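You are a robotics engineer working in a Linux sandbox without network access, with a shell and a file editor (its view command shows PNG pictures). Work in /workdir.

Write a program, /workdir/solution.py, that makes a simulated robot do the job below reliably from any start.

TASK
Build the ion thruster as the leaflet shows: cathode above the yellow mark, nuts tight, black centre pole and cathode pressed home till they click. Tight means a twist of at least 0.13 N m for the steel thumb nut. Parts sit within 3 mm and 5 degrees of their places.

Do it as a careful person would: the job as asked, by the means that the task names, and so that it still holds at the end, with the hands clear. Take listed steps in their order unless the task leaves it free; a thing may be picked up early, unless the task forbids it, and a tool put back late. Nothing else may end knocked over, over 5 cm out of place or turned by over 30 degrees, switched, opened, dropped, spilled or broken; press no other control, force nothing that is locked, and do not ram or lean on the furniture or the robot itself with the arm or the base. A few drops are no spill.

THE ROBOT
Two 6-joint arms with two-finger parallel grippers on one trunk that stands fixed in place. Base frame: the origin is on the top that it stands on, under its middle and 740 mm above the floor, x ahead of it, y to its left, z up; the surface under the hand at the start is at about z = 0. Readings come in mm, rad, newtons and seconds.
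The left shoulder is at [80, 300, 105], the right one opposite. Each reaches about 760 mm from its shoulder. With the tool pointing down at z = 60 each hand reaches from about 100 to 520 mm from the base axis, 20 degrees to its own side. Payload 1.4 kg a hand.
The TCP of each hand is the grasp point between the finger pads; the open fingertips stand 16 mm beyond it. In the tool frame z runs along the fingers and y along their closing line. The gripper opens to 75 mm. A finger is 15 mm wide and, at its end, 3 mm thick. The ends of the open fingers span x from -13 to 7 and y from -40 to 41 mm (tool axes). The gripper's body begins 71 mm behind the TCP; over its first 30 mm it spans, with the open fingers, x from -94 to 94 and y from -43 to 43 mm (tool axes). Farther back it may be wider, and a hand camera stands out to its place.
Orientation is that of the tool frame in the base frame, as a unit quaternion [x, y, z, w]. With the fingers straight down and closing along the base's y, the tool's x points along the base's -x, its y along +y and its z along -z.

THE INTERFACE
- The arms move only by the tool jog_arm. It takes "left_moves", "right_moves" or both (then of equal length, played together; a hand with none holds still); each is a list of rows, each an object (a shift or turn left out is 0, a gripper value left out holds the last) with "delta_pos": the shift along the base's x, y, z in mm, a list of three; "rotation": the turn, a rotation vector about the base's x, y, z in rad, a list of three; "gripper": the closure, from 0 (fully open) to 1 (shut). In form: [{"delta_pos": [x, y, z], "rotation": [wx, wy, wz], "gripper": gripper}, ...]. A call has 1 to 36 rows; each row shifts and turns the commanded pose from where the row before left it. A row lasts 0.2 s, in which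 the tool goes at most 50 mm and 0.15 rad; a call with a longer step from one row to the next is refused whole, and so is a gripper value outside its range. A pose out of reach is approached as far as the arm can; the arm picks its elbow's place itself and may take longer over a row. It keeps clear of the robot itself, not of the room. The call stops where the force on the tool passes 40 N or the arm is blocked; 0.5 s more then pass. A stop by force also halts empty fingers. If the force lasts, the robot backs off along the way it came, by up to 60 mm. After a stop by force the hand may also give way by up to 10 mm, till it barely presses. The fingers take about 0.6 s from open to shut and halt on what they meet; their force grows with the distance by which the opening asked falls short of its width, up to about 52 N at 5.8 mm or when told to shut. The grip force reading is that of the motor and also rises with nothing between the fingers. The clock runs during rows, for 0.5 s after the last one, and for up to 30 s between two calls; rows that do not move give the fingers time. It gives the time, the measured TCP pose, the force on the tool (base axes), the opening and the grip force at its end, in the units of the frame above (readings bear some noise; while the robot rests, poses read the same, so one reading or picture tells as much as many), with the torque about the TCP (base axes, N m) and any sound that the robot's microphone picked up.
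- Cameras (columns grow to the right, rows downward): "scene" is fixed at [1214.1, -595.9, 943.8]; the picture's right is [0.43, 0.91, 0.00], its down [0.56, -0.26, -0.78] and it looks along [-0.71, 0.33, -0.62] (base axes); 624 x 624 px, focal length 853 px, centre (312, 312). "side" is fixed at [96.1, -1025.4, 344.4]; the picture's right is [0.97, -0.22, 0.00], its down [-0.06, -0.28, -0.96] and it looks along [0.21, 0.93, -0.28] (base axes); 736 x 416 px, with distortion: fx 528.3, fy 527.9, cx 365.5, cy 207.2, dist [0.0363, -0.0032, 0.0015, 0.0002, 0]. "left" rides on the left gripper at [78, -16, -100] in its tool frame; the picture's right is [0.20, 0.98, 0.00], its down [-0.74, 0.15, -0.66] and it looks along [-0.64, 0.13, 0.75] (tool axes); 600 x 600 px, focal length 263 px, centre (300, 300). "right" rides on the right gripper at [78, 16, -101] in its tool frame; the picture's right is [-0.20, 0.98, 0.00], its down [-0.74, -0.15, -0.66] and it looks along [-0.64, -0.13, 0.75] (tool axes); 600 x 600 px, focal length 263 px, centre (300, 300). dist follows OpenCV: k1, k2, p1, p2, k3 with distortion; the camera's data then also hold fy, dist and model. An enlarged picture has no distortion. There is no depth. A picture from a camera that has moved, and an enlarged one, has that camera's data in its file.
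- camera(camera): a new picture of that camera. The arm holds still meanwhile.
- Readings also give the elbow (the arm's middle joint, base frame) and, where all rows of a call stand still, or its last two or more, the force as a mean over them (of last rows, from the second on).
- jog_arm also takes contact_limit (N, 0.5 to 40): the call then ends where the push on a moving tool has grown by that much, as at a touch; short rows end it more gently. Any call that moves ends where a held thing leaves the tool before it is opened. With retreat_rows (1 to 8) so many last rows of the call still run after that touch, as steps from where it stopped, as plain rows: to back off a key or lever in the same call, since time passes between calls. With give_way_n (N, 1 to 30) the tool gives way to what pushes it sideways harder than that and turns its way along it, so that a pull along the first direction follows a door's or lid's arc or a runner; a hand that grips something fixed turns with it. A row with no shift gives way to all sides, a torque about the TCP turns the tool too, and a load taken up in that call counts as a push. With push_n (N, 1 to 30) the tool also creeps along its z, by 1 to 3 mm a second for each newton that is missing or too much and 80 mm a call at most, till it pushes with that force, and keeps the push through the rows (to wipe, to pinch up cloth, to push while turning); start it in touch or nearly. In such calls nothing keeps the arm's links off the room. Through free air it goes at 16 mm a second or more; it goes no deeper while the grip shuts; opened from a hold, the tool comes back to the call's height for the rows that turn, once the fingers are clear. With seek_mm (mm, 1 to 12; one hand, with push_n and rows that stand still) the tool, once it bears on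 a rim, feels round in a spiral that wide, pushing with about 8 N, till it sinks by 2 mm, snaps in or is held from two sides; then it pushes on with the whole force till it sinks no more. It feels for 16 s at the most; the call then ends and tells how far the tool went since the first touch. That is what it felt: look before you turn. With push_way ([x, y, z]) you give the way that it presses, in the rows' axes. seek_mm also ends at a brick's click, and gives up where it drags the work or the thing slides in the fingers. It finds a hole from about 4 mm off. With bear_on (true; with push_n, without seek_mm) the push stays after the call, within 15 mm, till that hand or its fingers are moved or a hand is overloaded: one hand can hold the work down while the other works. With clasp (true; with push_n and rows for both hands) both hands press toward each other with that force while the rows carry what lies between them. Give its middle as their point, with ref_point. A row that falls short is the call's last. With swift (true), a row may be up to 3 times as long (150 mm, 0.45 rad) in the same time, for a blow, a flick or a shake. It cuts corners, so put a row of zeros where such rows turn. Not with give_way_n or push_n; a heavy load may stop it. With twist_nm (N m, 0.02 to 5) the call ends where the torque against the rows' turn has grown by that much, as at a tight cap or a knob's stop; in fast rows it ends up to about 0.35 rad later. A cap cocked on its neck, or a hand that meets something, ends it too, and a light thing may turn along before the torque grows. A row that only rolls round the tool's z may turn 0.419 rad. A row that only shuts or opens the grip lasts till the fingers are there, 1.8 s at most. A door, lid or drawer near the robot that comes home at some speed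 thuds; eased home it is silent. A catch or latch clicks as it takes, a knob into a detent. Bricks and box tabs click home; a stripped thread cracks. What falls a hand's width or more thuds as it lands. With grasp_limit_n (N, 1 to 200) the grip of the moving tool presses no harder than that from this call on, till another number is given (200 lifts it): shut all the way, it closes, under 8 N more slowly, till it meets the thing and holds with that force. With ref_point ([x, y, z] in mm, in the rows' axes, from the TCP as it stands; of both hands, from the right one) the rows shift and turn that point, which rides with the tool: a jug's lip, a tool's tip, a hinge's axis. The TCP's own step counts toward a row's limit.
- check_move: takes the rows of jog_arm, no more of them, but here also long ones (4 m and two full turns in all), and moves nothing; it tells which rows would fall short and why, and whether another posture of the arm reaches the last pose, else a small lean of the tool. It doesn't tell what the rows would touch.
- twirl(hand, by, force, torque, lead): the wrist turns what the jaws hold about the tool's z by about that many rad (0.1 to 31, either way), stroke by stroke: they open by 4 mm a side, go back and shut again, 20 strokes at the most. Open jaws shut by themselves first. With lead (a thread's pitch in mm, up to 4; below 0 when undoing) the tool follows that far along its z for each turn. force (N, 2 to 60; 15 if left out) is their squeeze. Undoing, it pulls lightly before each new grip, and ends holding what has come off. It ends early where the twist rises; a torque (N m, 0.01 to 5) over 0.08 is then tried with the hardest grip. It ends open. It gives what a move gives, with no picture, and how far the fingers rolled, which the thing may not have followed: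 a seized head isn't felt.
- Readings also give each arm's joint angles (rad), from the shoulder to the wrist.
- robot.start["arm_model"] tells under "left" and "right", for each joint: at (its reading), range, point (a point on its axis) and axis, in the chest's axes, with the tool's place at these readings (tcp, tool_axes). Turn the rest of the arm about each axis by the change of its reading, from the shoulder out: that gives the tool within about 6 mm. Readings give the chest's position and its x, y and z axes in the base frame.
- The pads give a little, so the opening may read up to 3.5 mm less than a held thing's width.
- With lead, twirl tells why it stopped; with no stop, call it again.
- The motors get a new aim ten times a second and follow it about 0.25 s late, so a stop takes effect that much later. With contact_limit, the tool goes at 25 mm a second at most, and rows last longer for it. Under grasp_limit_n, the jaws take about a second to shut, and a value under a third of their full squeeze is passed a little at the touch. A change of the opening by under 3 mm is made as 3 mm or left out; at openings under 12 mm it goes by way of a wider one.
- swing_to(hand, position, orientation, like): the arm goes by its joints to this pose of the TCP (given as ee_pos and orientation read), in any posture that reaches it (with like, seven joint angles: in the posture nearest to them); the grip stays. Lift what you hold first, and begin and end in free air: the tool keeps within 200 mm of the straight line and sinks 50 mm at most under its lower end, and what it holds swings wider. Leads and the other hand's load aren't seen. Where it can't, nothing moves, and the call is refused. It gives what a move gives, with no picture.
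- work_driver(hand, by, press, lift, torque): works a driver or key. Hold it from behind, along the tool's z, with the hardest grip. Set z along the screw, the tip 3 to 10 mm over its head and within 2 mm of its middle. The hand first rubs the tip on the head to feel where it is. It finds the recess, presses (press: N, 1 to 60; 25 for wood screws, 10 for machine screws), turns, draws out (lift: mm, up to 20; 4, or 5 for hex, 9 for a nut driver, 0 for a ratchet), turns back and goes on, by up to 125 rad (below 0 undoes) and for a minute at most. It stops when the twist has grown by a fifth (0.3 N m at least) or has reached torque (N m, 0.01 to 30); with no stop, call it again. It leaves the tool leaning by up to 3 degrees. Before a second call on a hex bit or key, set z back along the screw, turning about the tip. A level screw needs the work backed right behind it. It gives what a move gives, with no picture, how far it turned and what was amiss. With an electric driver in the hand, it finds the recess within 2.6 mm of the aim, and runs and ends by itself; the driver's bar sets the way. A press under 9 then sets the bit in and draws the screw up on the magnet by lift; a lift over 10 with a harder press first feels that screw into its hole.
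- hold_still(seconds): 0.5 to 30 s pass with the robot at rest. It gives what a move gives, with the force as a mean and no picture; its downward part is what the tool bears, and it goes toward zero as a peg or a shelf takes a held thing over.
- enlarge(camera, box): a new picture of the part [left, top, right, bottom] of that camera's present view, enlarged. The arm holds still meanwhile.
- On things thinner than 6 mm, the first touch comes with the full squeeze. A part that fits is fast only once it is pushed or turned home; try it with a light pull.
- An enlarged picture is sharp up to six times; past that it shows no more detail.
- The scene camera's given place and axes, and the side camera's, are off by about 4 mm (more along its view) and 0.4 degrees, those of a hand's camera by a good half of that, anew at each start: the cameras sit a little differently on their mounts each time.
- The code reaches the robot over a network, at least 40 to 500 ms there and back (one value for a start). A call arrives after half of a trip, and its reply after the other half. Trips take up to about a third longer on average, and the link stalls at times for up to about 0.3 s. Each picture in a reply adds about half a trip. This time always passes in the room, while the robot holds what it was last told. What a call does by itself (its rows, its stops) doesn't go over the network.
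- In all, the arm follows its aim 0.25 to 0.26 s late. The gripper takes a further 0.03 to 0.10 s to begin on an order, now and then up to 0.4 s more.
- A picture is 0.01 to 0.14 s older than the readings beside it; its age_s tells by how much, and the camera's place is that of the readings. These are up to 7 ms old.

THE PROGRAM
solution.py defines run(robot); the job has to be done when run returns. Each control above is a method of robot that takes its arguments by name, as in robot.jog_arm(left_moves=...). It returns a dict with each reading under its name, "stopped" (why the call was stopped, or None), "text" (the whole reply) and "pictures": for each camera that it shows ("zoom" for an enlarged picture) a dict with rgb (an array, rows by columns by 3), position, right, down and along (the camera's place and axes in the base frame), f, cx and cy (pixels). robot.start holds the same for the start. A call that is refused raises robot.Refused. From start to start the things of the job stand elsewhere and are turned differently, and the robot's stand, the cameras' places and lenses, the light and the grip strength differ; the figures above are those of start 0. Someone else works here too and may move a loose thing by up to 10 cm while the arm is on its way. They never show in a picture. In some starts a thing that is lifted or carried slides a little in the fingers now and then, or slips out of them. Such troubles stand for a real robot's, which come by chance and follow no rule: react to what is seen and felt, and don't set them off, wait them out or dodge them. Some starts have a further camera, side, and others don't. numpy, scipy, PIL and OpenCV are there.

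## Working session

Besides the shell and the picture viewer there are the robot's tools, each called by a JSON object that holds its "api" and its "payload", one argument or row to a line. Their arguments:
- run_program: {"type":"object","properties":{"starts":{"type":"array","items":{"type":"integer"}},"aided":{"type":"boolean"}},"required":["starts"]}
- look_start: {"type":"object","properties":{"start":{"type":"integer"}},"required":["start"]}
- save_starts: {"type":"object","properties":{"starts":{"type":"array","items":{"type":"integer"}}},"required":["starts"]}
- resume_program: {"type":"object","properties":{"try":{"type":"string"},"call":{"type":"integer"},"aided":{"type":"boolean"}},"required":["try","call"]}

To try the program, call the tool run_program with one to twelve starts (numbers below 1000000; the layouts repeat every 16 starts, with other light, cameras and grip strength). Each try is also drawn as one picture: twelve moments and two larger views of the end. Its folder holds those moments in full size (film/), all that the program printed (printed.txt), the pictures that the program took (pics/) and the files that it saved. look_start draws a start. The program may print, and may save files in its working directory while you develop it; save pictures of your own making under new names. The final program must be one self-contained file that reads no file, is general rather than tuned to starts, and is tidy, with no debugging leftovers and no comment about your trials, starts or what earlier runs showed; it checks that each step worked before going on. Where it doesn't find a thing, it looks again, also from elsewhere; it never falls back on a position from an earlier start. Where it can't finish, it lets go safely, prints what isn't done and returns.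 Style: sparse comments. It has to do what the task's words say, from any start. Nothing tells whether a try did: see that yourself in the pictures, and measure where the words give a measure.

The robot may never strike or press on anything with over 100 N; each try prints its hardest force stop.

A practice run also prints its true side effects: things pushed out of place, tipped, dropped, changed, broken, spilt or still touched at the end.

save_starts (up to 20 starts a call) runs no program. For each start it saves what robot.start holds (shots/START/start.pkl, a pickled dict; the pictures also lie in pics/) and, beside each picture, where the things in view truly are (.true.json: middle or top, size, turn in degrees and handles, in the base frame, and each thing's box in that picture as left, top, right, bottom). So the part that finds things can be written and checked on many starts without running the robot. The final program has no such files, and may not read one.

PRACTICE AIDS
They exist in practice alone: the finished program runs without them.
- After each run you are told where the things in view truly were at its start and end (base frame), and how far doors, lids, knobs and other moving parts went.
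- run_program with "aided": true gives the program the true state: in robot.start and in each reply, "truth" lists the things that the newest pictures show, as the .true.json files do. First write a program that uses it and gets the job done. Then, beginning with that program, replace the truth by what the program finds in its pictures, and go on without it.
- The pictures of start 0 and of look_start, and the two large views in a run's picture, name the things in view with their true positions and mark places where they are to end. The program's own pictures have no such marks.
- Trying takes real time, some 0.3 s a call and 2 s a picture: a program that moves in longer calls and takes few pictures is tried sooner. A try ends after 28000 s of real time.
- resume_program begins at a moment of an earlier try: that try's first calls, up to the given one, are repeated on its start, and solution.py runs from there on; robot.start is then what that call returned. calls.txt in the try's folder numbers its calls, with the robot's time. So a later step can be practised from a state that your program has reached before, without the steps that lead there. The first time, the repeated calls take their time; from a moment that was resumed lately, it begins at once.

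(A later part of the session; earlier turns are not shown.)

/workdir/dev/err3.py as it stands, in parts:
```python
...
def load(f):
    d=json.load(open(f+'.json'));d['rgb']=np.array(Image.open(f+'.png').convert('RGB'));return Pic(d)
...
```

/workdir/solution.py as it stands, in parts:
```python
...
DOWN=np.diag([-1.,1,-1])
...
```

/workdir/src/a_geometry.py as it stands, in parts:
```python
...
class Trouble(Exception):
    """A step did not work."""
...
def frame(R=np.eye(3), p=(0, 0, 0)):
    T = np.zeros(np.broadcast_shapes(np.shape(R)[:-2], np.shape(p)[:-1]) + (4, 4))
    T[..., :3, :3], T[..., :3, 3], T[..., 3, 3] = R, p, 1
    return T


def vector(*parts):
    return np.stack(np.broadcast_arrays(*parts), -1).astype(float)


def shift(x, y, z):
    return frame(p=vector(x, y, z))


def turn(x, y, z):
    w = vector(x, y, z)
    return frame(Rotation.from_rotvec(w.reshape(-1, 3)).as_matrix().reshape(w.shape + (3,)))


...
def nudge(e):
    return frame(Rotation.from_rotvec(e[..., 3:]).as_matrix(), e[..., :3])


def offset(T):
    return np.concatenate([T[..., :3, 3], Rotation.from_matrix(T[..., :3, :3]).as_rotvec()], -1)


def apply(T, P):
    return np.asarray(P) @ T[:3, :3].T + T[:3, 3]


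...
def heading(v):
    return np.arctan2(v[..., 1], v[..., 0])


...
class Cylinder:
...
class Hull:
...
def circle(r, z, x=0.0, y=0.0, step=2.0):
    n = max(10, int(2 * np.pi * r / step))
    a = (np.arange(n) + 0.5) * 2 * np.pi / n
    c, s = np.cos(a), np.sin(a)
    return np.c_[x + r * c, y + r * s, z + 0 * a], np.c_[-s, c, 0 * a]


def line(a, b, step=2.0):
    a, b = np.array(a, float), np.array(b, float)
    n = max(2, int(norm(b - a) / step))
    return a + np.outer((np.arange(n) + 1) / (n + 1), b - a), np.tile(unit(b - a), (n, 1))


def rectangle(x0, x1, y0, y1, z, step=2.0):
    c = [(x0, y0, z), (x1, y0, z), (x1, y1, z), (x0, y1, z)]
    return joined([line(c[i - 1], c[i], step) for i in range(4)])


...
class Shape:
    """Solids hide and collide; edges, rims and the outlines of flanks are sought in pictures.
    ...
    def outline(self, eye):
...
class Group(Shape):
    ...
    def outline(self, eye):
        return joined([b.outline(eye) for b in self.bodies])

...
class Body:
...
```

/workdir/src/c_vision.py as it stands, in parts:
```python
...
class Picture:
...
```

View /workdir/pics/a.png

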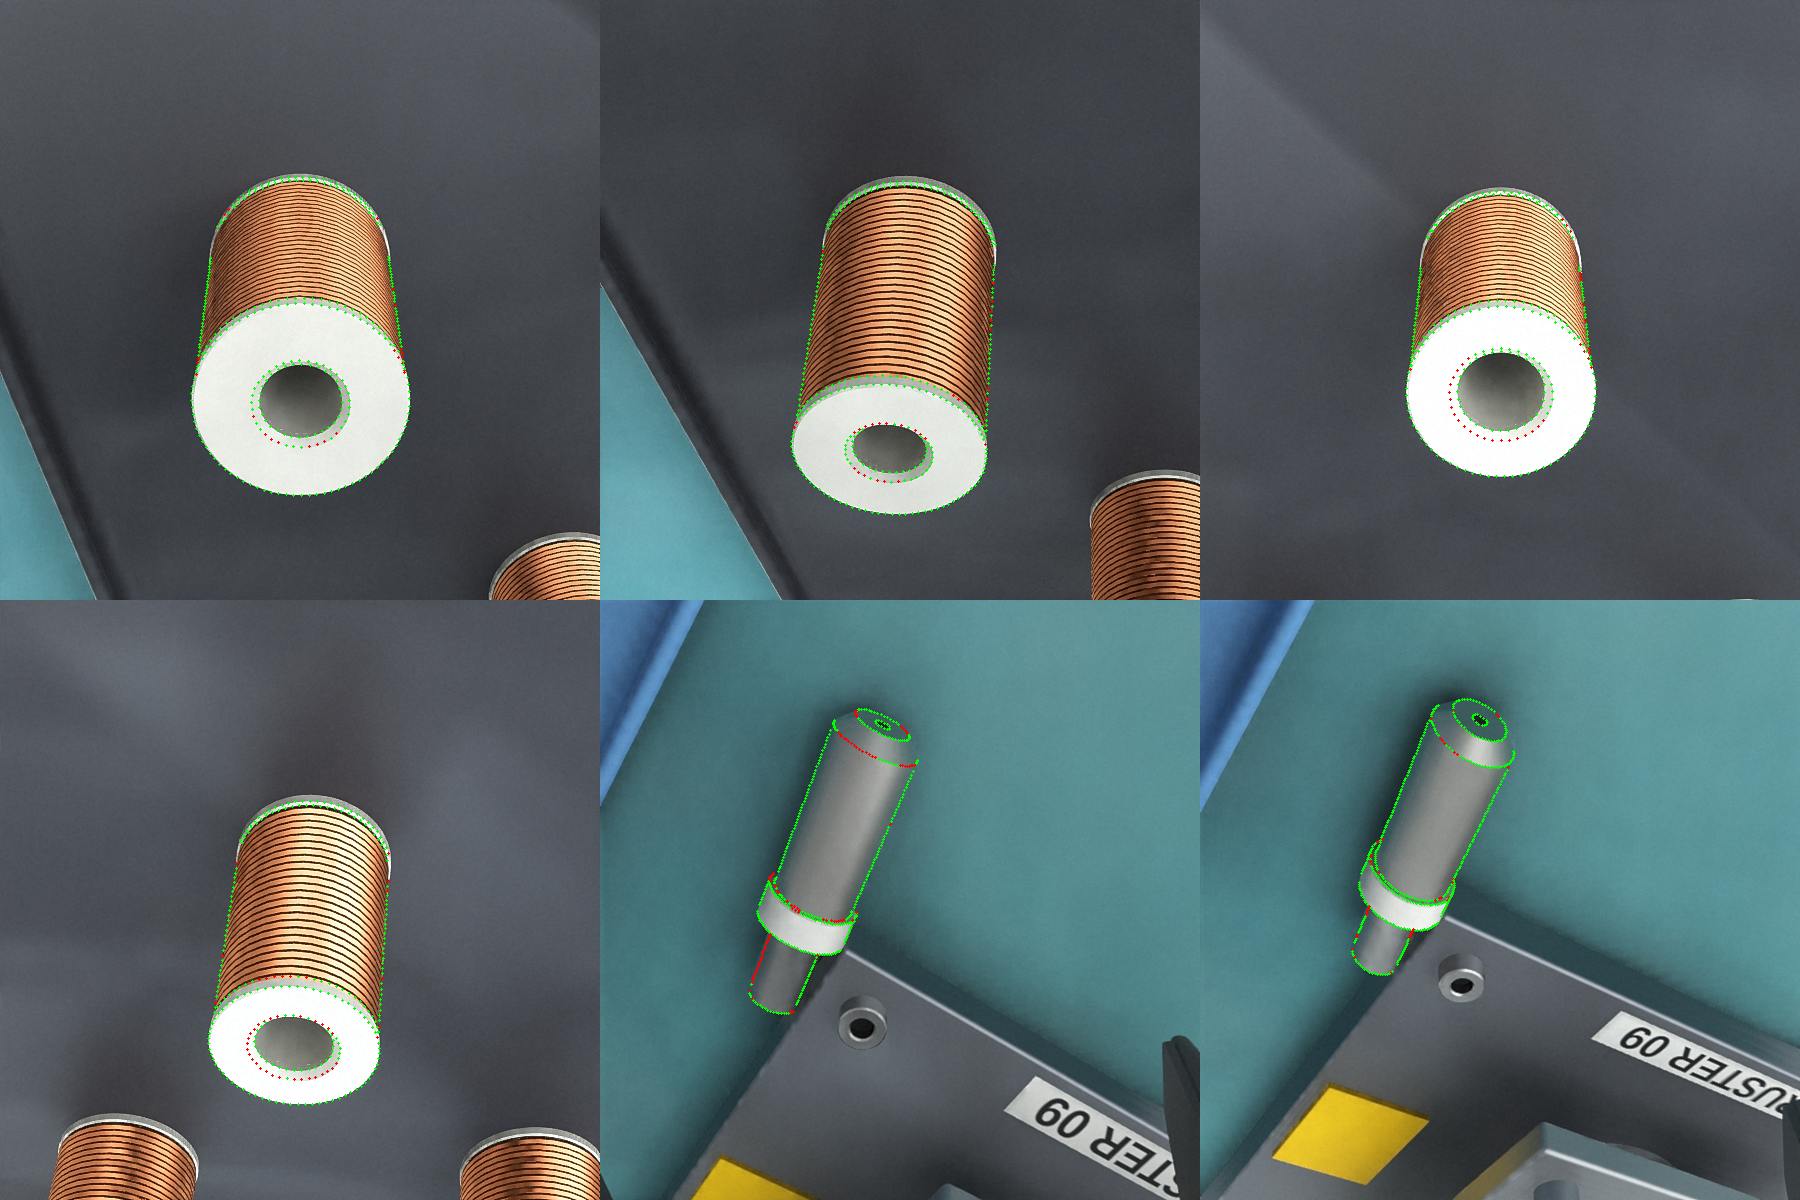

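```bash
cd /workdir; cat > src/b_shapes.py <<'E'
# ---------------------------------------------------------------- the things and the hand

POSTS = [(38.0 * i, 38.0 * j) for i, j in CORNERS]
DECK, POST_TOP, PLATE_TOP, STUD_TOP, BORE_X, TRAY_FLOOR = 36.0, 80.0, 84.0, 98.0, 39.5, 4.0


def fixture_shape():
    """The yellow mark lies toward +x."""
    posts = POSTS + [(0, 0)]
    pins = [Cylinder(2.5, 82, 94, *p) for p in POSTS] + [Cylinder(3, 81, 87)]
    base = Hull([(x * i, y * j, z) for x, y, z in ((84.5, 69.5, 0), (84.5, 69.5, 7.7), (83, 68, 10)) for i, j in CORNERS])
    solids = [base, box(-49.3, 49.3, -49.3, 49.3, 28, 35.4), Cylinder(3, 80, 87), *(Cylinder(2.5, 80, 96, *p) for p in POSTS),
              *(Cylinder(5, 30, 78.5, *p) for p in posts)]
    edges = [rectangle(-84.5, 84.5, -69.5, 69.5, 7.7, 4), rectangle(-49.3, 49.3, -49.3, 49.3, 35.4, 3),
             rectangle(56.1, 82, -16, 16, 10, 2), rectangle(-39, 39, -67, -57, 10, 4), circle(2, 88.1),
             *(circle(r, 12.2, 75 * i, 60 * j) for r in (4.3, 2.1) for i, j in CORNERS),
             *(circle(1.2, STUD_TOP, *p) for p in POSTS), *(circle(3.5, POST_TOP, *p) for p in posts)]
    return Shape(solids, edges, flanks=pins + [Cylinder(5, 38, 77, *p) for p in posts], step=3)


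def round_shape(r, height, rims, flank=None, step=1.5):
    flank = flank or Cylinder(r, 2, height - 2)
    return Shape([Cylinder(flank.r, 0, height - 1.5)], rims=rims, flanks=[flank], step=step)


def coil_shape(r, h):
    rims = [(r, h, 0, 1), (r, h - 1.5, 1, 0), (6.3, h, 0, 1), (5.35, h - 1, -1, 1), (r, 0, 1, 0), (r - 0.3, 1.7, 1, 0)]
    return round_shape(r, h, rims, Cylinder(r - 0.3, 3, h - 3), 1.2)


def bevel(r, z, size, out):
    return [(r, z - size, out, 1), (r - out * size, z, 0, 1)]


def plate_shape():
    """The brass block lies toward +x."""
    sides = [line((*a, z), (*b, z), 3) for z in (0, 4) for s in (48, -48) for a, b in (((s, -44), (s, 44)), ((-44, s), (44, s)))]
    block = [rectangle(31, 47.9, -9.9, 9.9, 23.9, 1), circle(5.3, 24, BORE_X, step=1),
             *(line((x, y, 6), (x, y, 22)) for x in (31, 47.9) for y in (-9.9, 9.9))]
    holes = [circle(28.5, 4, step=3), *(circle(2.9, 4, *p, step=1) for p in POSTS)]
    return Shape([box(-48, 48, -48, 48, 0, 4), box(31, 47.9, -9.9, 9.9, 0, 23.9)], sides + block + holes)


def cathode_shape():
    """The thin end is at z = 0."""
    rims = [(4.5, 0.6, 1, 0), (3.9, 0, 0, -1), (8, 16, 1, -1), (8, 22, 1, 1), (7, 22, 1, 1), (7, 49.5, 1, 1), (4.5, 52, 0, 1)]
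    flanks = [Cylinder(4.5, 1, 15), Cylinder(8, 16.3, 21.7), Cylinder(7, 23, 49)]
    return Shape([Cylinder(4.5, 0.6, 16), Cylinder(8, 16, 22), Cylinder(7, 22, 49.5), Cylinder(4.5, 22, 52)],
                 rims=rims, flanks=flanks, step=0.8)


def tray_shape():
    walls = [box(-125, 125, s * 118, s * 125, 0, 12) for s in (1, -1)] + [box(s * 118, s * 125, -125, 125, 0, 12) for s in (1, -1)]
    return Shape([box(-125, 125, -125, 125, 0, TRAY_FLOOR), *walls], grid=20)


class Kind:
    """circles are the radii that show on its top; it is gripped across width, over the heights band."""

    def __init__(self, name, count, shape, height, circles, width, band):
        self.name, self.count, self.shape, self.height = name, count, shape, height
        self.circles, self.width, self.band = circles, width, band


FIXTURE, TRAY = fixture_shape(), tray_shape()
SMALL_COIL = Kind("small coil", 1, coil_shape(11.5, 38), 38, (11.5, 5.5), 23, (16, 38))
LARGE_COIL = Kind("large coil", 4, coil_shape(14, 44), 44, (14, 5.5), 28, (20, 44))
CHANNEL = Kind("ceramic channel", 1, round_shape(28, 48, [*bevel(28, 48, 0.8, 1), *bevel(24.9, 48, 0.8, -1), *bevel(15, 48, 0.8, 1),
                                                          *bevel(11.9, 48, 0.8, -1), (28, 0.5, 1, 0)], step=2.5),
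               48, (28, 25, 15, 12), 56, (22, 48))
RING = Kind("anode ring", 1, round_shape(24.5, 18, [*bevel(24.5, 18, 1, 1), *bevel(15.6, 18, 1, -1), (24.5, 0.9, 1, 0)], step=2),
            18, (24, 16), 49, (9, 18))
POLE = Kind("centre pole", 1, round_shape(11.5, 16, [*bevel(11.5, 16, 1.2, 1), (11.5, 0.3, 1, 0)], step=0.8), 16, (11,), 23, (6.5, 16))
PLATE = Kind("pole plate", 1, plate_shape(), 4, (28.5,), 17, (7, 24))
NUT = Kind("thumb nut", 4, round_shape(9, 16, [(8.4, 16, 0, 1), *bevel(2.8, 16, 0.45, -1), (8.9, 6.4, 1, 0)], Cylinder(8.9, 7, 14), 0.7),
           16, (8.4, 3), 18, (6, 16))
CATHODE = Kind("cathode", 1, cathode_shape(), 52, (), 14, (24, 49))
HOLDER = Kind("cathode holder", 1, Shape([Cylinder(18.3, 0, 4.5), Cylinder(10, 0, 23)], flanks=[Cylinder(10, 6, 23)], step=1.5,
                                         rims=[(18.3, 4.9, 0, 1), (18.3, 0, 1, 0), (10, 24, 0, 1), (5.55, 24, 0, 1), (10, 4.9, 1, 0)]),
              24, (10, 5.5), 20, (8, 24))
KINDS = (PLATE, CHANNEL, RING, LARGE_COIL, SMALL_COIL, HOLDER, CATHODE, NUT, POLE)

OPENING, TIP = 75.1, 16.0
FINGER_PROFILE = ((TIP, -5, 3), (-11, -30, 7.5), (-36, -66, 18.5), (-56, -96, 36))  # z, back x, thickness


def finger_shape(side):
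    corners = [[(x, side * y, z) for x in (6.3, back) for y in (0, thick)] for z, back, thick in FINGER_PROFILE]
    return Shape([Hull(a + b) for a, b in zip(corners, corners[1:])] + [box(-92, 7, 0, side * 38, -72, -56)])


FINGERS = {side: finger_shape(side) for side in (1, -1)}
PALM = Shape([box(-94, 7, -48, 48, -82, -66), box(-76, -12, -32, 32, -200, -80), box(-12, 70, -12, 12, -112, -88),
              box(62, 104, -36, 36, -122, -80)], grid=7)


def fingers(tool, gap):
    return [Body(FINGERS[s], tool @ shift(0, s * gap / 2, 0)) for s in (1, -1)]


def finger_outline(gap, eye):
    """The sharp edges of the fingers that a hand camera at eye has against the background."""
    edges = []
    for s in (1, -1):
        ends = [((5.59, 3.18, 14), (5.77, 6.11, -3)), ((6.13, 8.77, -15), (6.25, 17.06, -35)), ((5.5, 0.5, TIP), (5.5, 2.5, TIP))]
        if s * eye[1] < gap / 2 - 3:
            ends += [((-8.99, -0.11, 12), (-29.5, 0.71, -11)), ((3.5, 0.1, TIP), (-3.5, 0.1, TIP))]
        edges += [line(*((x, s * (gap / 2 + w), z) for x, w, z in pair), 0.7) for pair in ends]
    return Shape([Cylinder(1, -90, -89)], edges)


E
cat > src/d_arm.py <<'E'
# ---------------------------------------------------------------- arms

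SHOULDER, UPPER_ARM, FOREARM, FOREARM_BEND, WRIST_LINK = (20.0, 105.0), 264.0, 252.2, 0.2403, 74.0
WRIST = np.array([-44.0, 0.0, -166.3])  # in the tool frame
LOWEST = np.array([-2.2, -1.5, 0.06, -1.536, -1.536, -2.059])
HIGHEST = np.array([2.2, 2.0, 3.0, 1.536, 1.536, 2.059])
TYPICAL = np.array([0.0, 0.45, 1.45, 1.25, 0.0, 0.0])

# What the readings don't know of an arm: joint offsets, sag, the places of base and tool, and play.
OFFSETS, SAG, BASE, TOOL, PLAY, DRIFT = slice(0, 6), slice(6, 10), slice(10, 16), slice(16, 22), slice(22, 28), slice(28, 31)
DOUBT = np.r_[np.array([1, 1.5, 1.5, 4, 3, 3]) * DEG, np.full(4, 0.8 * DEG), 6, 6, 6, np.full(3, 0.4 * DEG),
              1.5, 1.5, 1.5, np.full(3, 0.6 * DEG), np.array([0.08, 0.04, 0.04, 0.08, 0.08, 0.1]) * DEG, 0.3, 0.3, 0.3]


def linkage(q):
    """Shoulder, elbow, wrist joint and wrist centre about the arm's base. q is azimuth, three pitches, tilt, roll."""
    out = vector(np.cos(q[..., 0]), np.sin(q[..., 0]), 0)
    points = [SHOULDER[0] * out + SHOULDER[1] * UP]
    pitches = np.moveaxis(np.cumsum(q[..., 1:4], -1) - [0, FOREARM_BEND, 0], -1, 0)[..., None]
    for length, pitch in zip((UPPER_ARM, FOREARM, WRIST_LINK), pitches):
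        points.append(points[-1] + length * (np.sin(pitch) * out + np.cos(pitch) * UP))
    return points


def forward(q):
    R = Rotation.from_euler("YXZ", vector(q[..., 1:4].sum(-1) - np.pi, -q[..., 4], -q[..., 5])).as_matrix()
    R = (yaw(q[..., 0]) @ frame(R) @ DOWN)[..., :3, :3]
    return frame(R, linkage(q)[3] - R @ WRIST)


def backward(T):
    """The joints for tool poses about the arm's base; out of reach, the elbow is past its limit."""
    centre = T[..., :3, 3] + T[..., :3, :3] @ WRIST
    azimuth = heading(centre)
    M = yaw(-azimuth) @ T @ DOWN
    pitch = np.pi + np.arctan2(M[..., 0, 2], M[..., 2, 2])
    r = norm(centre[..., :2], axis=-1) - SHOULDER[0] - WRIST_LINK * np.sin(pitch)
    z = centre[..., 2] - SHOULDER[1] - WRIST_LINK * np.cos(pitch)
    bend = np.arccos(np.clip((r * r + z * z - UPPER_ARM ** 2 - FOREARM ** 2) / (2 * UPPER_ARM * FOREARM), -1, 1))
    shoulder = np.arctan2(r, z) - np.arctan2(FOREARM * np.sin(bend), UPPER_ARM + FOREARM * np.cos(bend))
    elbow = np.where(bend > 0.3, bend + FOREARM_BEND, -1)
    return vector(azimuth, shoulder, elbow, pitch - shoulder - bend - FOREARM_BEND, np.arcsin(M[..., 1, 2].clip(-1, 1)),
                  -np.arctan2(M[..., 1, 0], M[..., 1, 1]))


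def margin(q):
    return np.minimum(q - LOWEST, HIGHEST - q).min(-1)


def bending(q, errors):
    """True joint angles less read ones."""
    weight = (forward(q) @ [-35, 0, -120, 1])[..., :3]
    levers = [(yaw(-q[..., 0])[..., :3, :3] @ (weight - p)[..., None])[..., 0] / 300 for p in linkage(q)]
    sag = errors[..., SAG] * vector(levers[0][..., 0], levers[1][..., 0], levers[2][..., 0], levers[3][..., 1])
    return errors[..., OFFSETS] + errors[..., PLAY] + sag @ np.eye(4, 6, 1)


class Belief:
    """A Kalman filter over the errors of both arms and the fixture's x, y and turn."""

    def __init__(self):
        self.x = np.zeros(2 * len(DOUBT) + 3)
        self.P = np.diag(np.r_[DOUBT, DOUBT, 1, 1, 1] ** 2)

    def rates(self, pose_of, x):
        poses = pose_of(x + 1e-4 * np.eye(len(x) + 1, len(x), -1))
        return poses[0], offset(inv(poses[0]) @ poses[1:]).T / 1e-4

    def doubt(self, pose_of):
        H = self.rates(pose_of, self.x)[1]
        return H @ self.P @ H.T

    def update(self, pose_of, measured, info, noise):
        x = self.x
        for _ in range(3):
            expected, H = self.rates(pose_of, x)
            gain = self.P @ H.T @ np.linalg.solve(np.eye(6) + info @ (H @ self.P @ H.T + noise), info)
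            x = self.x + gain @ (offset(inv(expected) @ measured) + H @ (x - self.x))
        P = self.P - gain @ H @ self.P
        self.x, self.P = x, (P + P.T) / 2

    def fade(self, which, keep, sigma):
        self.x[which] *= keep
        self.P[which] *= keep
        self.P[:, which] *= keep
        self.P[which, which] += (1 - keep ** 2) * sigma ** 2


class Arm:
    """Poses going in and out are true ones, as far as the belief knows; aim and read are in the robot's terms."""

    def __init__(self, robot, side, belief):
        self.robot, self.side, self.belief = robot, side, belief
        self.outward = 1 if side == "left" else -1
        self.errors = np.arange(len(DOUBT)) + len(DOUBT) * (side == "right")
        foot = np.add(robot.start["arm_model"][side]["point"][0], robot.start["chest position"])
        self.base = shift(foot[0], foot[1], 0)
        self.take(robot.start)
        self.aim, self.held, self.hold = self.read, None, None
        self.given_mount = self.mount = inv(self.read) @ Picture(robot.start["pictures"][side]).pose

    def take(self, reply):
        self.reply = reply
        self.read = frame(Rotation.from_quat(reply[self.side + "_orientation"]).as_matrix(), reply[self.side + "_ee_pos"])
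        self.gap, self.force = reply[self.side + "_finger_gap"], np.array(reply[self.side + "_force"])
        self.q = backward(inv(self.base) @ self.read)

    def true_base(self, errors):
        moved = forward(TYPICAL + bending(TYPICAL, errors) - errors[..., PLAY]) - forward(TYPICAL)
        return self.base @ frame(p=errors[..., DRIFT] - moved[..., :3, 3]) @ nudge(errors[..., BASE])

    def tool_at(self, q, x=None):
        errors = (self.belief.x if x is None else x)[..., self.errors]
        return self.true_base(errors) @ forward(q + bending(q, errors)) @ nudge(errors[..., TOOL])

    @property
    def tool(self):
        return self.tool_at(self.q)

    def joints(self, tool):
        errors = self.belief.x[self.errors]
        q = backward(inv(self.true_base(errors)) @ tool @ inv(nudge(errors[TOOL])))
        return q - bending(q - errors[OFFSETS], errors)

    def picture(self, box=None):
        if box is None:
            data = self.robot.camera(camera=self.side)["pictures"][self.side]
        else:
            data = self.robot.enlarge(camera=self.side, box=[int(v) for v in box])["pictures"]["zoom"]
        pic = Picture(data)
        pic.arm, pic.gap, pic.q = self, self.gap, backward(inv(self.base) @ pic.pose @ inv(self.given_mount))
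        return self.posed(pic)

    def posed(self, pic):
        pic.tool = self.tool_at(pic.q)
        pic.pose, pic.hand = pic.tool @ self.mount, fingers(pic.tool, pic.gap)
        return pic

    def zoom(self, points, rim=8.0):
        """An enlarged picture that takes in the points, with rim mm to spare."""
        Q = apply(inv(self.tool @ self.mount), points)
        lens = self.robot.start["pictures"][self.side]
        size, depth = len(lens["rgb"]), np.maximum(Q[:, 2:], 20)
        uv = np.vstack([(Q[:, :2] + d) / depth for d in (rim, -rim)]) * lens["f"] + [lens["cx"], lens["cy"]]
        lo, hi = uv.min(0).clip(0, size), uv.max(0).clip(0, size)
        half = int(np.clip((hi - lo).max(), size / 6, size) / 2)
        middle = np.clip((lo + hi) // 2, half, size - half)
        return self.picture([*(middle - half), *(middle + half)])

    def jog(self, rows, **options):
        """Plays the rows; tells whether they ran to their end."""
        before = self.q
        for i in range(0, len(rows), 36):
            self.take(self.robot.jog_arm(**{self.side + "_moves": rows[i:i + 36]}, **options))
            for row in rows[i:i + 36]:
                self.aim = frame(turn(*row.get("rotation", (0, 0, 0)))[:3, :3] @ self.aim[:3, :3],
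                                 self.aim[:3, 3] + row.get("delta_pos", 0))
            lag = offset(inv(self.aim) @ self.read)
            short = bool(self.reply["stopped"]) or norm(lag[:3]) > 6 or norm(lag[3:]) > 4 * DEG
            if short:
                self.aim = self.read
                break
        keep = 0.9 * np.exp(-np.abs(self.q - before).sum() / 0.6)
        self.belief.fade(self.errors[PLAY.start:], keep, DOUBT[PLAY.start:])
        return not short

    def rows(self, postures, step=35.0, swing=0.13):
        rows, last = [], self.aim
        for T in self.base @ forward(np.array(postures)):
            move, spin = T[:3, 3] - last[:3, 3], offset(T @ inv(last))[3:]
            n = int(1 + max(norm(move) / step, norm(spin) / swing))
            rows += [{"delta_pos": (move / n).tolist(), "rotation": (spin / n).tolist()}] * n
            last = T
        return rows

    def move(self, *tools, step=20.0, **options):
        """Goes straight through the poses."""
        postures = self.joints(np.array(tools))
        if margin(postures).min() < -0.01:
            raise Trouble("a pose is out of reach")
        return self.jog(self.rows(postures, step), **options)

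    def open(self, gap):
        self.jog([{"gripper": float(np.clip(1 - gap / OPENING, 0, 1))}])

    def shut(self, force=200):
        self.jog([{"gripper": 1.0}, {}, {}], grasp_limit_n=force)


E
cat > build.sh <<'E'
#!/bin/bash
# ./build.sh        final program;  ./build.sh dev [extra.py]   with the hooks (and an experiment)
cd /workdir
cat src/*.py > solution.py
if [ "$1" = dev ]; then cat dev/hooks.py >> solution.py; [ -n "$2" ] && cat "$2" >> solution.py; fi
python -c "import ast;ast.parse(open('/workdir/solution.py').read())" && wc -l solution.py
E
chmod +x build.sh; cd dev; cat > t.py <<'E'
t0=__import__('time').time()
from lib import *
print(time.time()-t0)
class R: pass
for s in (0,2,11):
  r=R();r.start=pickle.load(open(f'../shots/{s}/start.pkl','rb'));b=Belief()
  for side in ('left','right'):
    a=Arm(r,side,b);print(a.q.round(3).tolist(),r.start[side+'_joint angles'],np.abs(a.base@forward(a.q)-a.read).max(),offset(a.mount))
L=pickle.load(open('/workdir/runs/005_start3/cal3.pkl','rb'))
for l in L[::5]:
    a=Arm(r,l['side'],b);a.take(l['last']);print(a.q.round(3).tolist(),l['last'][l['side']+'_joint angles'])
b.x[:62]=np.random.randn(62)*np.r_[DOUBT,DOUBT];T=a.tool;print(offset(inv(a.read)@T),(a.joints(T)-a.q)*1000)
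t=time.time();print(np.sqrt(np.diag(b.doubt(lambda x:a.tool_at(a.q,x)))),time.time()-t)
print([len(k.shape.points) for k in KINDS],len(PALM.points),len(FINGERS[1].points))
E
python t.py
```

```text
0.8019592761993408
[-0.005, 0.437, 1.253, 1.452, 0.004, -0.007] [0.005, 0.435, 0.0, 1.255, 1.45, 1.567, 0.007] 1.1368683772161603e-13 [  78.83  -16.35 -101.84   -0.6    -0.49    1.3 ]
[0.004, 0.437, 1.269, 1.432, -0.004, 0.006] [0.005, 0.435, 0.0, 1.271, 1.431, 1.567, 0.007] 2.2737367544323206e-13 [ 78.13  15.04 -99.85  -0.51  -0.63   1.69]
[-0.003, 0.438, 1.248, 1.454, 0.004, -0.005] [0.003, 0.438, 0.0, 1.25, 1.454, 1.567, 0.005] 1.1368683772161603e-13 [  79.03  -16.45 -101.89   -0.6    -0.49    1.3 ]
[-1.029, 0.022, 1.78, 1.334, 0.008, -1.027] [-1.03, 0.021, 0.0, 1.782, 1.332, 1.578, -1.026] 5.684341886080802e-14 [ 78.63  15.24 -99.81  -0.52  -0.63   1.69]
[-0.005, 0.435, 1.265, 1.445, 0.002, -0.007] [0.005, 0.435, 0.0, 1.267, 1.445, 1.567, 0.007] 1.7053025658242404e-13 [  79.04  -16.15 -101.85   -0.6    -0.49    1.3 ]
[-0.848, 0.065, 1.736, 1.336, 0.01, -0.842] [-0.846, 0.063, 0.0, 1.738, 1.335, 1.58, -0.843] 1.1368683772161603e-13 [ 78.19  15.13 -99.85  -0.51  -0.64   1.69]
[0.555, 0.619, 0.988, 1.527, -0.004, 0.033] [0.555, 0.618, 0.0, 0.99, 1.527, 1.567, 0.033]
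[0.653, 0.588, 1.036, 1.511, -0.003, 0.125] [0.653, 0.59, 0.0, 1.033, 1.513, 1.569, 0.126]
[0.671, 0.451, 1.246, 1.446, -0.004, -1.346] [0.672, 0.45, 0.0, 1.246, 1.447, 1.567, -1.346]
[0.486, 0.565, 1.072, 1.499, 0.002, 0.668] [0.485, 0.565, 0.0, 1.072, 1.499, 1.573, 0.668]
[0.713, 0.385, 1.262, 1.287, 0.398, 0.184] [0.714, 0.384, 0.0, 1.262, 1.286, 1.969, 0.183]
[-0.499, 0.481, 1.137, 1.521, 0.001, -0.03] [0.497, 0.48, 0.0, 1.14, 1.52, 1.569, 0.031]
[-0.648, 0.455, 1.237, 1.45, 0.03, 1.315] [0.648, 0.454, 0.0, 1.239, 1.449, 1.541, -1.314]
[-0.607, 0.142, 1.496, 1.22, -0.382, -1.625] [0.607, 0.143, 0.0, 1.496, 1.222, 1.951, 1.627]
[-0.48  2.41  6.46 -0.07 -0.01  0.08] [ 0.   -0.19  0.04  0.02 -0.    0.  ]
[ 9.74  9.96 13.35  0.08  0.05  0.06] 0.0019197463989257812
[1478, 559, 228, 252, 187, 189, 256, 65, 90] 1782 1854
```

```bash
cd /workdir; ls runs/006_start3 runs/006_start3/pics | head -40; head -12 runs/006_start3/calls.txt; python - <<'E'
import pickle,cv2,glob,numpy as np
L=pickle.load(open('/workdir/runs/006_start3/parts3.pkl','rb'))
f=sorted(glob.glob('/workdir/runs/006_start3/pics/*zoom*.png'))[0]
print(f,np.abs(cv2.imread(f)[...,::-1].astype(int)-L[0]['zoom']['rgb']).max()); print(L[0]['last']); print({k:v for k,v in L[0]['zoom'].items() if k!='rgb'})
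E
head -60 runs/004_start3/printed.txt | cut -c1-200
```

```text
runs/006_start3:
calls.txt
film
film.png
parts3.pkl
pics
printed.txt
solution.py

runs/006_start3/pics:
000_left.json
000_left.png
000_right.json
000_right.png
000_scene.json
000_scene.png
000_side.json
000_side.png
002_right.json
002_right.png
003_zoom.json
003_zoom.png
005_right.json
005_right.png
006_zoom.json
006_zoom.png
009_right.json
009_right.png
010_zoom.json
010_zoom.png
012_right.json
012_right.png
013_zoom.json
013_zoom.png
015_right.json
015_right.png
016_zoom.json
016_zoom.png
019_right.json
019_right.png
1 1.5 s jog_arm
2 1.6 s camera
3 1.9 s enlarge
4 3.3 s jog_arm
5 3.5 s camera
6 3.8 s enlarge
7 5.7 s jog_arm
8 5.9 s camera
9 6.2 s enlarge
10 7.5 s jog_arm
11 7.7 s camera
12 8.0 s enlarge
/workdir/runs/006_start3/pics/003_zoom.png 0
{'stopped': None, 'text': "time_s: 1.5\nleft_ee_pos: [399.0, 297.9, 134.1]\nleft_orientation: [-0.001, 1.0, -0.002, 0.003]\nleft_force: [0.9, -0.4, -0.3]\nleft_ft_torque: [-0.01, 0.0, -0.02]\nleft_finger_gap: 75.1\nleft_grasp_force: 0.1\nleft_joint angles: [0.003, 0.435, 0.0, 1.257, 1.445, 1.567, 0.005]\nleft_elbow: [190.9, 299.0, 343.8]\nright_ee_pos: [375.9, -232.9, 84.5]\nright_orientation: [-0.107, 0.994, -0.001, -0.002]\nright_force: [0.6, -0.2, 0.8]\nright_ft_torque: [-0.01, 0.01, 0.01]\nright_finger_gap: 75.1\nright_grasp_force: 0.0\nright_joint angles: [0.211, 0.375, 0.0, 1.539, 1.23, 1.573, -0.003]\nright_elbow: [174.1, -275.9, 350.9]\nright joints allow a turn about the tool's z of: [2.094, -2.094]\nchest position: [0.1, -0.1, 105.0]\nchest axes: [[1.0, 0.0, 0.0], [0.0, 1.0, 0.0], [0.0, 0.0, 1.0]]", 'time_s': 1.5, 'left_ee_pos': [399.0, 297.9, 134.1], 'left_orientation': [-0.001, 1.0, -0.002, 0.003], 'left_force': [0.9, -0.4, -0.3], 'left_ft_torque':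 [-0.01, 0.0, -0.02], 'left_finger_gap': 75.1, 'left_grasp_force': 0.1, 'left_joint angles': [0.003, 0.435, 0.0, 1.257, 1.445, 1.567, 0.005], 'left_elbow': [190.9, 299.0, 343.8], 'right_ee_pos': [375.9, -232.9, 84.5], 'right_orientation': [-0.107, 0.994, -0.001, -0.002], 'right_force': [0.6, -0.2, 0.8], 'right_ft_torque': [-0.01, 0.01, 0.01], 'right_finger_gap': 75.1, 'right_grasp_force': 0.0, 'right_joint angles': [0.211, 0.375, 0.0, 1.539, 1.23, 1.573, -0.003], 'right_elbow': [174.1, -275.9, 350.9], "right joints allow a turn about the tool's z of": [2.094, -2.094], 'chest position': [0.1, -0.1, 105.0], 'chest axes': [[1.0, 0.0, 0.0], [0.0, 1.0, 0.0], [0.0, 0.0, 1.0]]}
{'position': array([ 296.5, -234.4,  184.8]), 'right': array([-0.0098,  0.9999, -0.001 ]), 'down': array([0.7551, 0.008 , 0.6555]), 'along': array([ 0.6555,  0.0057, -0.7551]), 'f': 1127.7, 'cx': 274.3, 'cy': 668.6, 'age_s': 0.036}
zero t 0.9 cmd [ 397.  -298.5  129.9] err [ 0.   0.  -0.1] rot [0. 0. 0.] F [0.4, 1.1, 0.5] T [-0.02, -0.01, 0.01] q [0.003, 0.44, 0.0, 1.269, 1.443, 1.569, 0.007] None
time_s: 0.9
left_ee_pos: [399.0, 297.9, 134.0]
left_orientation: [-0.001, 1.0, -0.002, 0.003]
left_force: [0.8, -0.4, -0.3]
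left_mean force: [-0.23, -0.03, -0.31]
left_ft_torque: [0.02, 0.01, 0.01]
left_finger_gap: 75.1
left_grasp_force: 0.0
left_joint angles: [0.003, 0.435, 0.0, 1.257, 1.445, 1.567, 0.005]
left_elbow: [190.9, 299.0, 343.8]
right_ee_pos: [397.0, -298.5, 129.8]
right_orientation: [0.003, 1.0, 0.001, -0.005]
right_force: [0.4, 1.1, 0.5]
right_mean force: [0.2, -0.1, 0.2]
right_ft_torque: [-0.02, -0.01, 0.01]
right_finger_gap: 75.1
right_grasp_force: 0.0
right_joint angles: [0.003, 0.44, 0.0, 1.269, 1.443, 1.569, 0.007]
right_elbow: [193.0, -300.0, 344.1]
right joints allow a turn about the tool's z of: [2.094, -2.094]
chest position: [0.1, -0.1, 105.0]
chest axes: [[1.0, 0.0, 0.0], [0.0, 1.0, 0.0], [0.0, 0.0, 1.0]] []
zero t 1.8 cmd [ 397.  -298.5  129.9] err [ 0.   0.  -0.1] rot [0. 0. 0.] F [0.2, 0.4, 0.4] T [0.02, 0.0, -0.01] q [0.003, 0.44, 0.0, 1.269, 1.443, 1.569, 0.007] None
move t 3.4 cmd [ 330. -200.  140.] err [ 0.1  0.5 -0.8] rot [ 0.12 -0.12  0.23] F [1.0, 0.6, 0.4] T [0.04, 0.01, 0.01] q [0.307, 0.229, 0.0, 1.515, 1.405, 1.566, 0.307] None
zero t 4.3 cmd [ 330. -200.  140.] err [ 0.1  0.5 -0.8] rot [ 0.12 -0.12  0.34] F [1.3, 0.0, -0.2] T [0.04, -0.02, 0.0] q [0.307, 0.229, 0.0, 1.515, 1.405, 1.566, 0.307] None
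zero t 5.6 cmd [ 330. -200.  140.] err [ 0.1  0.5 -0.8] rot [ 0.12 -0.12  0.34] F [0.9, -0.1, 0.4] T [0.01, -0.01, 0.0] q [0.307, 0.229, 0.0, 1.515, 1.405, 1.566, 0.307] None
ax0 1 t 6.5 cmd [ 331. -200.  140.] err [-0.2  0.2 -0.2] rot [ 0.12 -0.12  0.23] F [-2.3, -0.6, -0.9] T [0.03, 0.0, -0.03] q [0.305, 0.23, 0.0, 1.51, 1.408, 1.566, 0.307] None
ax0 1 t 7.3 cmd [ 332. -200.  140.] err [-0.  -0.1 -0. ] rot [ 0.11 -0.12  0.11] F [-0.6, -0.5, -1.2] T [0.01, 0.02, -0.01] q [0.304, 0.236, 0.0, 1.503, 1.408, 1.566, 0.307] None
ax0 1 t 8.3 cmd [ 333. -200.  140.] err [ 0.5  0.9 -0. ] rot [ 0.11 -0.12  0.11] F [-1.3, 0.5, -0.2] T [0.02, -0.01, -0.04] q [0.304, 0.241, 0.0, 1.496, 1.41, 1.566, 0.307] None
ax0 1 t 9.2 cmd [ 334. -200.  140.] err [0.3 0.8 0.2] rot [ 0.11 -0.23 -0.  ] F [-2.4, -1.1, -1.9] T [-0.02, -0.05, 0.02] q [0.304, 0.244, 0.0, 1.492, 1.412, 1.566, 0.307] None
ax0 1 t 10.1 cmd [ 335. -200.  140.] err [0.7 0.6 0.3] rot [ 0.11 -0.11 -0.  ] F [-0.7, -0.6, -1.0] T [0.01, -0.01, -0.02] q [0.302, 0.25, 0.0, 1.485, 1.414, 1.566, 0.307] None
ax0 1 t 10.9 cmd [ 336. -200.  140.] err [ 0.3  0.6 -0. ] rot [ 0.11 -0.11 -0.  ] F [-1.7, -0.2, -2.4] T [0.01, -0.01, -0.07] q [0.3, 0.251, 0.0, 1.484, 1.414, 1.566, 0.307] None
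ax0 1 t 11.8 cmd [ 337. -200.  140.] err [ 0.7  0.3 -0.1] rot [ 0.11 -0.11 -0.12] F [-1.6, 0.0, -0.3] T [0.01, 0.02, 0.02] q [0.298, 0.257, 0.0, 1.477, 1.415, 1.566, 0.305] None
ax0 1 t 12.8 cmd [ 338. -200.  140.] err [-0.3  0.3 -0.1] rot [ 0.11 -0.11 -0.12] F [-2.0, -0.3, -1.4] T [0.0, 0.02, 0.01] q [0.298, 0.257, 0.0, 1.477, 1.415, 1.566, 0.305] None
ax0 -1 t 13.7 cmd [ 337. -200.  140.] err [ 0.7  0.3 -0.1] rot [ 0.11 -0.11 -0.12] F [-0.2, -0.4, 0.3] T [0.02, -0.01, -0.02] q [0.298, 0.257, 0.0, 1.477, 1.415, 1.566, 0.305] None
ax0 -1 t 14.6 cmd [ 336. -200.  140.] err [ 1.2  0.6 -0.3] rot [ 0.11 -0.11 -0.  ] F [0.6, -0.8, 0.6] T [0.01, 0.01, 0.04] q [0.3, 0.257, 0.0, 1.478, 1.415, 1.566, 0.305] None
ax0 -1 t 15.4 cmd [ 335. -200.  140.] err [ 0.5  0.5 -0.6] rot [ 0.   -0.    0.11] F [0.4, -0.6, 0.6] T [0.0, 0.0, 0.01] q [0.302, 0.251, 0.0, 1.485, 1.414, 1.566, 0.305] None
ax0 -1 t 16.3 cmd [ 334. -200.  140.] err [-0.2  0.4 -0.6] rot [0.   0.11 0.11] F [1.2, 0.1, -0.3] T [0.03, -0.02, 0.02] q [0.304, 0.246, 0.0, 1.492, 1.414, 1.566, 0.305] None
ax0 -1 t 17.2 cmd [ 333. -200.  140.] err [-0.3  0.  -0.8] rot [0.   0.11 0.23] F [1.2, 1.1, 0.7] T [0.04, 0.02, -0.01] q [0.304, 0.243, 0.0, 1.499, 1.412, 1.566, 0.305] None
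ax0 -1 t 18.1 cmd [ 332. -200.  140.] err [-0.5  0.3 -0.7] rot [0.   0.11 0.23] F [0.7, 0.5, 0.1] T [-0.01, -0.02, 0.01] q [0.305, 0.237, 0.0, 1.504, 1.412, 1.566, 0.307] None
ax0 -1 t 19.0 cmd [ 331. -200.  140.] err [-1.1 -0.1 -1. ] rot [0.   0.23 0.23] F [1.7, -0.2, 0.8] T [-0.02, 0.05, 0.02] q [0.305, 0.232, 0.0, 1.513, 1.41, 1.566, 0.307] None
ax0 -1 t 19.9 cmd [ 330. -200.  140.] err [-0.1 -0.1 -1. ] rot [0.   0.23 0.23] F [1.2, -0.1, 0.0] T [0.01, 0.03, 0.02] q [0.305, 0.232, 0.0, 1.513, 1.41, 1.566, 0.307] None
ax1 1 t 20.8 cmd [ 330. -199.  140.] err [-0.2 -0.6 -0.7] rot [0.   0.23 0.23] F [0.6, -0.3, -0.2] T [-0.01, 0.01, 0.02] q [0.307, 0.232, 0.0, 1.511, 1.41, 1.566, 0.309] None
ax1 1 t 21.6 cmd [ 330. -198.  140.] err [-0.4 -0.4 -0.6] rot [0.   0.11 0.23] F [-0.1, -1.0, -0.5] T [0.01, -0.02, 0.04] q [0.311, 0.232, 0.0, 1.511, 1.41, 1.566, 0.312] None
ax1 1 t 22.5 cmd [ 330. -197.  140.] err [-0.5 -0.1 -0.7] rot [0.   0.11 0.23] F [-0.8, -0.8, -0.9] T [-0.01, 0.03, -0.01] q [0.314, 0.232, 0.0, 1.51, 1.408, 1.566, 0.316] None
ax1 1 t 23.4 cmd [ 330. -196.  140.] err [-0.   0.4 -0.5] rot [ 0.   -0.    0.23] F [0.4, 0.5, 0.0] T [0.0, -0.04, -0.03] q [0.319, 0.234, 0.0, 1.508, 1.408, 1.566, 0.319] None
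ax1 1 t 24.3 cmd [ 330. -195.  140.] err [-0.4  0.2 -0.5] rot [ 0.   -0.    0.23] F [-0.2, 0.4, -1.2] T [0.01, -0.02, 0.0] q [0.321, 0.234, 0.0, 1.508, 1.408, 1.566, 0.323] None
ax1 1 t 25.2 cmd [ 330. -194.  140.] err [ 0.3  0.2 -0.4] rot [ 0.12 -0.    0.23] F [-1.0, -1.1, -0.6] T [0.04, 0.01, 0.05] q [0.323, 0.237, 0.0, 1.503, 1.41, 1.566, 0.325] None
ax1 1 t 26.1 cmd [ 330. -193.  140.] err [-0.   0.2 -0.3] rot [ 0.12 -0.    0.23] F [-0.6, -0.9, -0.6] T [0.0, 0.04, -0.01] q [0.326, 0.237, 0.0, 1.503, 1.41, 1.566, 0.328] None
ax1 1 t 27.0 cmd [ 330. -192.  140.] err [ 0.2  0.6 -0.1] rot [ 0.12 -0.    0.11] F [-1.7, 0.5, -0.6] T [-0.01, -0.01, 0.0] q [0.33, 0.239, 0.0, 1.501, 1.41, 1.566, 0.332] None
ax1 -1 t 27.9 cmd [ 330. -193.  140.] err [-0.6  0.4 -1.1] rot [0.   0.11 0.  ] F [1.1, 0.0, 0.2] T [-0.01, 0.01, 0.02] q [0.326, 0.237, 0.0, 1.506, 1.408, 1.566, 0.332] None
ax1 -1 t 28.8 cmd [ 330. -194.  140.] err [-0.6  0.8 -1.3] rot [0.   0.11 0.  ] F [0.4, 0.6, 0.6] T [-0.01, -0.01, 0.01] q [0.325, 0.237, 0.0, 1.508, 1.408, 1.566, 0.332] None
ax1 -1 t 29.7 cmd [ 330. -195.  140.] err [-0.1  1.3 -0.9] rot [0.   0.11 0.  ] F [-0.5, 0.5, -1.1] T [0.0, -0.01, -0.02] q [0.323, 0.237, 0.0, 1.504, 1.41, 1.566, 0.33] None
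ax1 -1 t 30.6 cmd [ 330. -196.  140.] err [ 0.6  1.6 -0. ] rot [ 0.11 -0.11 -0.  ] F [-0.2, -0.5, -0.9] T [0.02, -0.01, 0.04] q [0.319, 0.237, 0.0, 1.501, 1.41, 1.566, 0.328] None
ax1 -1 t 31.5 cmd [ 330. -197.  140.] err [0.8 1.4 0.4] rot [ 0.11 -0.11 -0.  ] F [0.8, 0.8, 0.7] T [0.0, -0.01, -0.01] q [0.316, 0.236, 0.0, 1.501, 1.412, 1.566, 0.325] None
ax1 -1 t 32.4 cmd [ 330. -198.  140.] err [0.3 1.  0.3] rot [0. 0. 0.] F [2.6, 0.5, 0.3] T [-0.01, -0.03, 0.01] q [0.314, 0.234, 0.0, 1.504, 1.412, 1.566, 0.319] None
ax1 -1 t 33.2 cmd [ 330. -199.  140.] err [-0.4  0.5 -0. ] rot [-0.    0.11 -0.11] F [0.8, 1.2, 0.0] T [0.02, 0.0, -0.02] q [0.311, 0.232, 0.0, 1.51, 1.412, 1.566, 0.316] None
ax1 -1 t 34.1 cmd [ 330. -200.  140.] err [-0.9  1.  -0.6] rot [ 0.    0.23 -0.11] F [0.8, 0.7, 1.3] T [0.01, 0.0, -0.04] q [0.309, 0.23, 0.0, 1.513, 1.41, 1.566, 0.314] None
ax2 1 t 35.0 cmd [ 330. -200.  141.] err [-0.   0.7 -0.9] rot [0.   0.11 0.  ] F [-1.6, -0.4, -0.5] T [0.01, -0.03, -0.02] q [0.307, 0.23, 0.0, 1.51, 1.412, 1.566, 0.312] None
```

```bash
cd /workdir; cat > dev/hooks.py <<'E'


# ================================================================ DEV HOOKS
import pickle as _pk, time as _time, os as _os
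np.set_printoptions(precision=2, suppress=True, linewidth=220)


class Recorder:
    def __init__(self, robot, n=0):
        self._r, self.start, self.Refused, self.n = robot, robot.start, robot.Refused, n
        self._f = open('log.pkl', 'wb')
        self._put('start', {}, robot.start)

    def _put(self, name, args, reply):
        slim = dict(reply)
        slim['pictures'] = {k: {a: b for a, b in v.items() if a != 'rgb'} for k, v in reply.get('pictures', {}).items()}
        _pk.dump((self.n, name, args, slim), self._f); self._f.flush()

    def __getattr__(self, name):
        def call(**args):
            self.n += 1
            reply = getattr(self._r, name)(**args)
            self._put(name, args, reply)
            return reply
        return call
E
cat > dev/exp1.py <<'E'
def run(robot):
    robot = Recorder(robot); b = Belief()
    for side in ('right', 'left'):
        arm = Arm(robot, side, b)
        def view(a, r, z=165, lean=0):
            return arm.joints(arm.base @ yaw(-arm.outward * a * DEG) @ shift(r, 0, z) @ turn(0, -lean * DEG, 0) @ DOWN)
        def go(q):
            up = arm.q - [0, .1, 0, 0, 0, 0]
            n = 2 + int(np.abs(q - up).max() / .1)
            ok = arm.jog(arm.rows(np.linspace(up, q - [0, .1, 0, 0, 0, 0], n).tolist() + [q]))
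            print(side, robot.n, ok, margin(q), offset(inv(arm.base @ forward(q)) @ arm.read), arm.reply['stopped'])
        go(view(-55, 220))
        for gap in (75.1, 45):
            arm.open(gap)
            arm.zoom(apply(arm.tool, finger_outline(gap, arm.mount[:3, 3]).outline(None)[0]), 4)
        arm.open(75.1)
        for a, r in ((-55, 220), (-20, 200), (0, 300), (30, 280), (25, 150), (60, 220)):
            go(view(a, r)); arm.picture()
        go(view(-55, 220))
E
./build.sh dev dev/exp1.py
```

```text
731 solution.py
```

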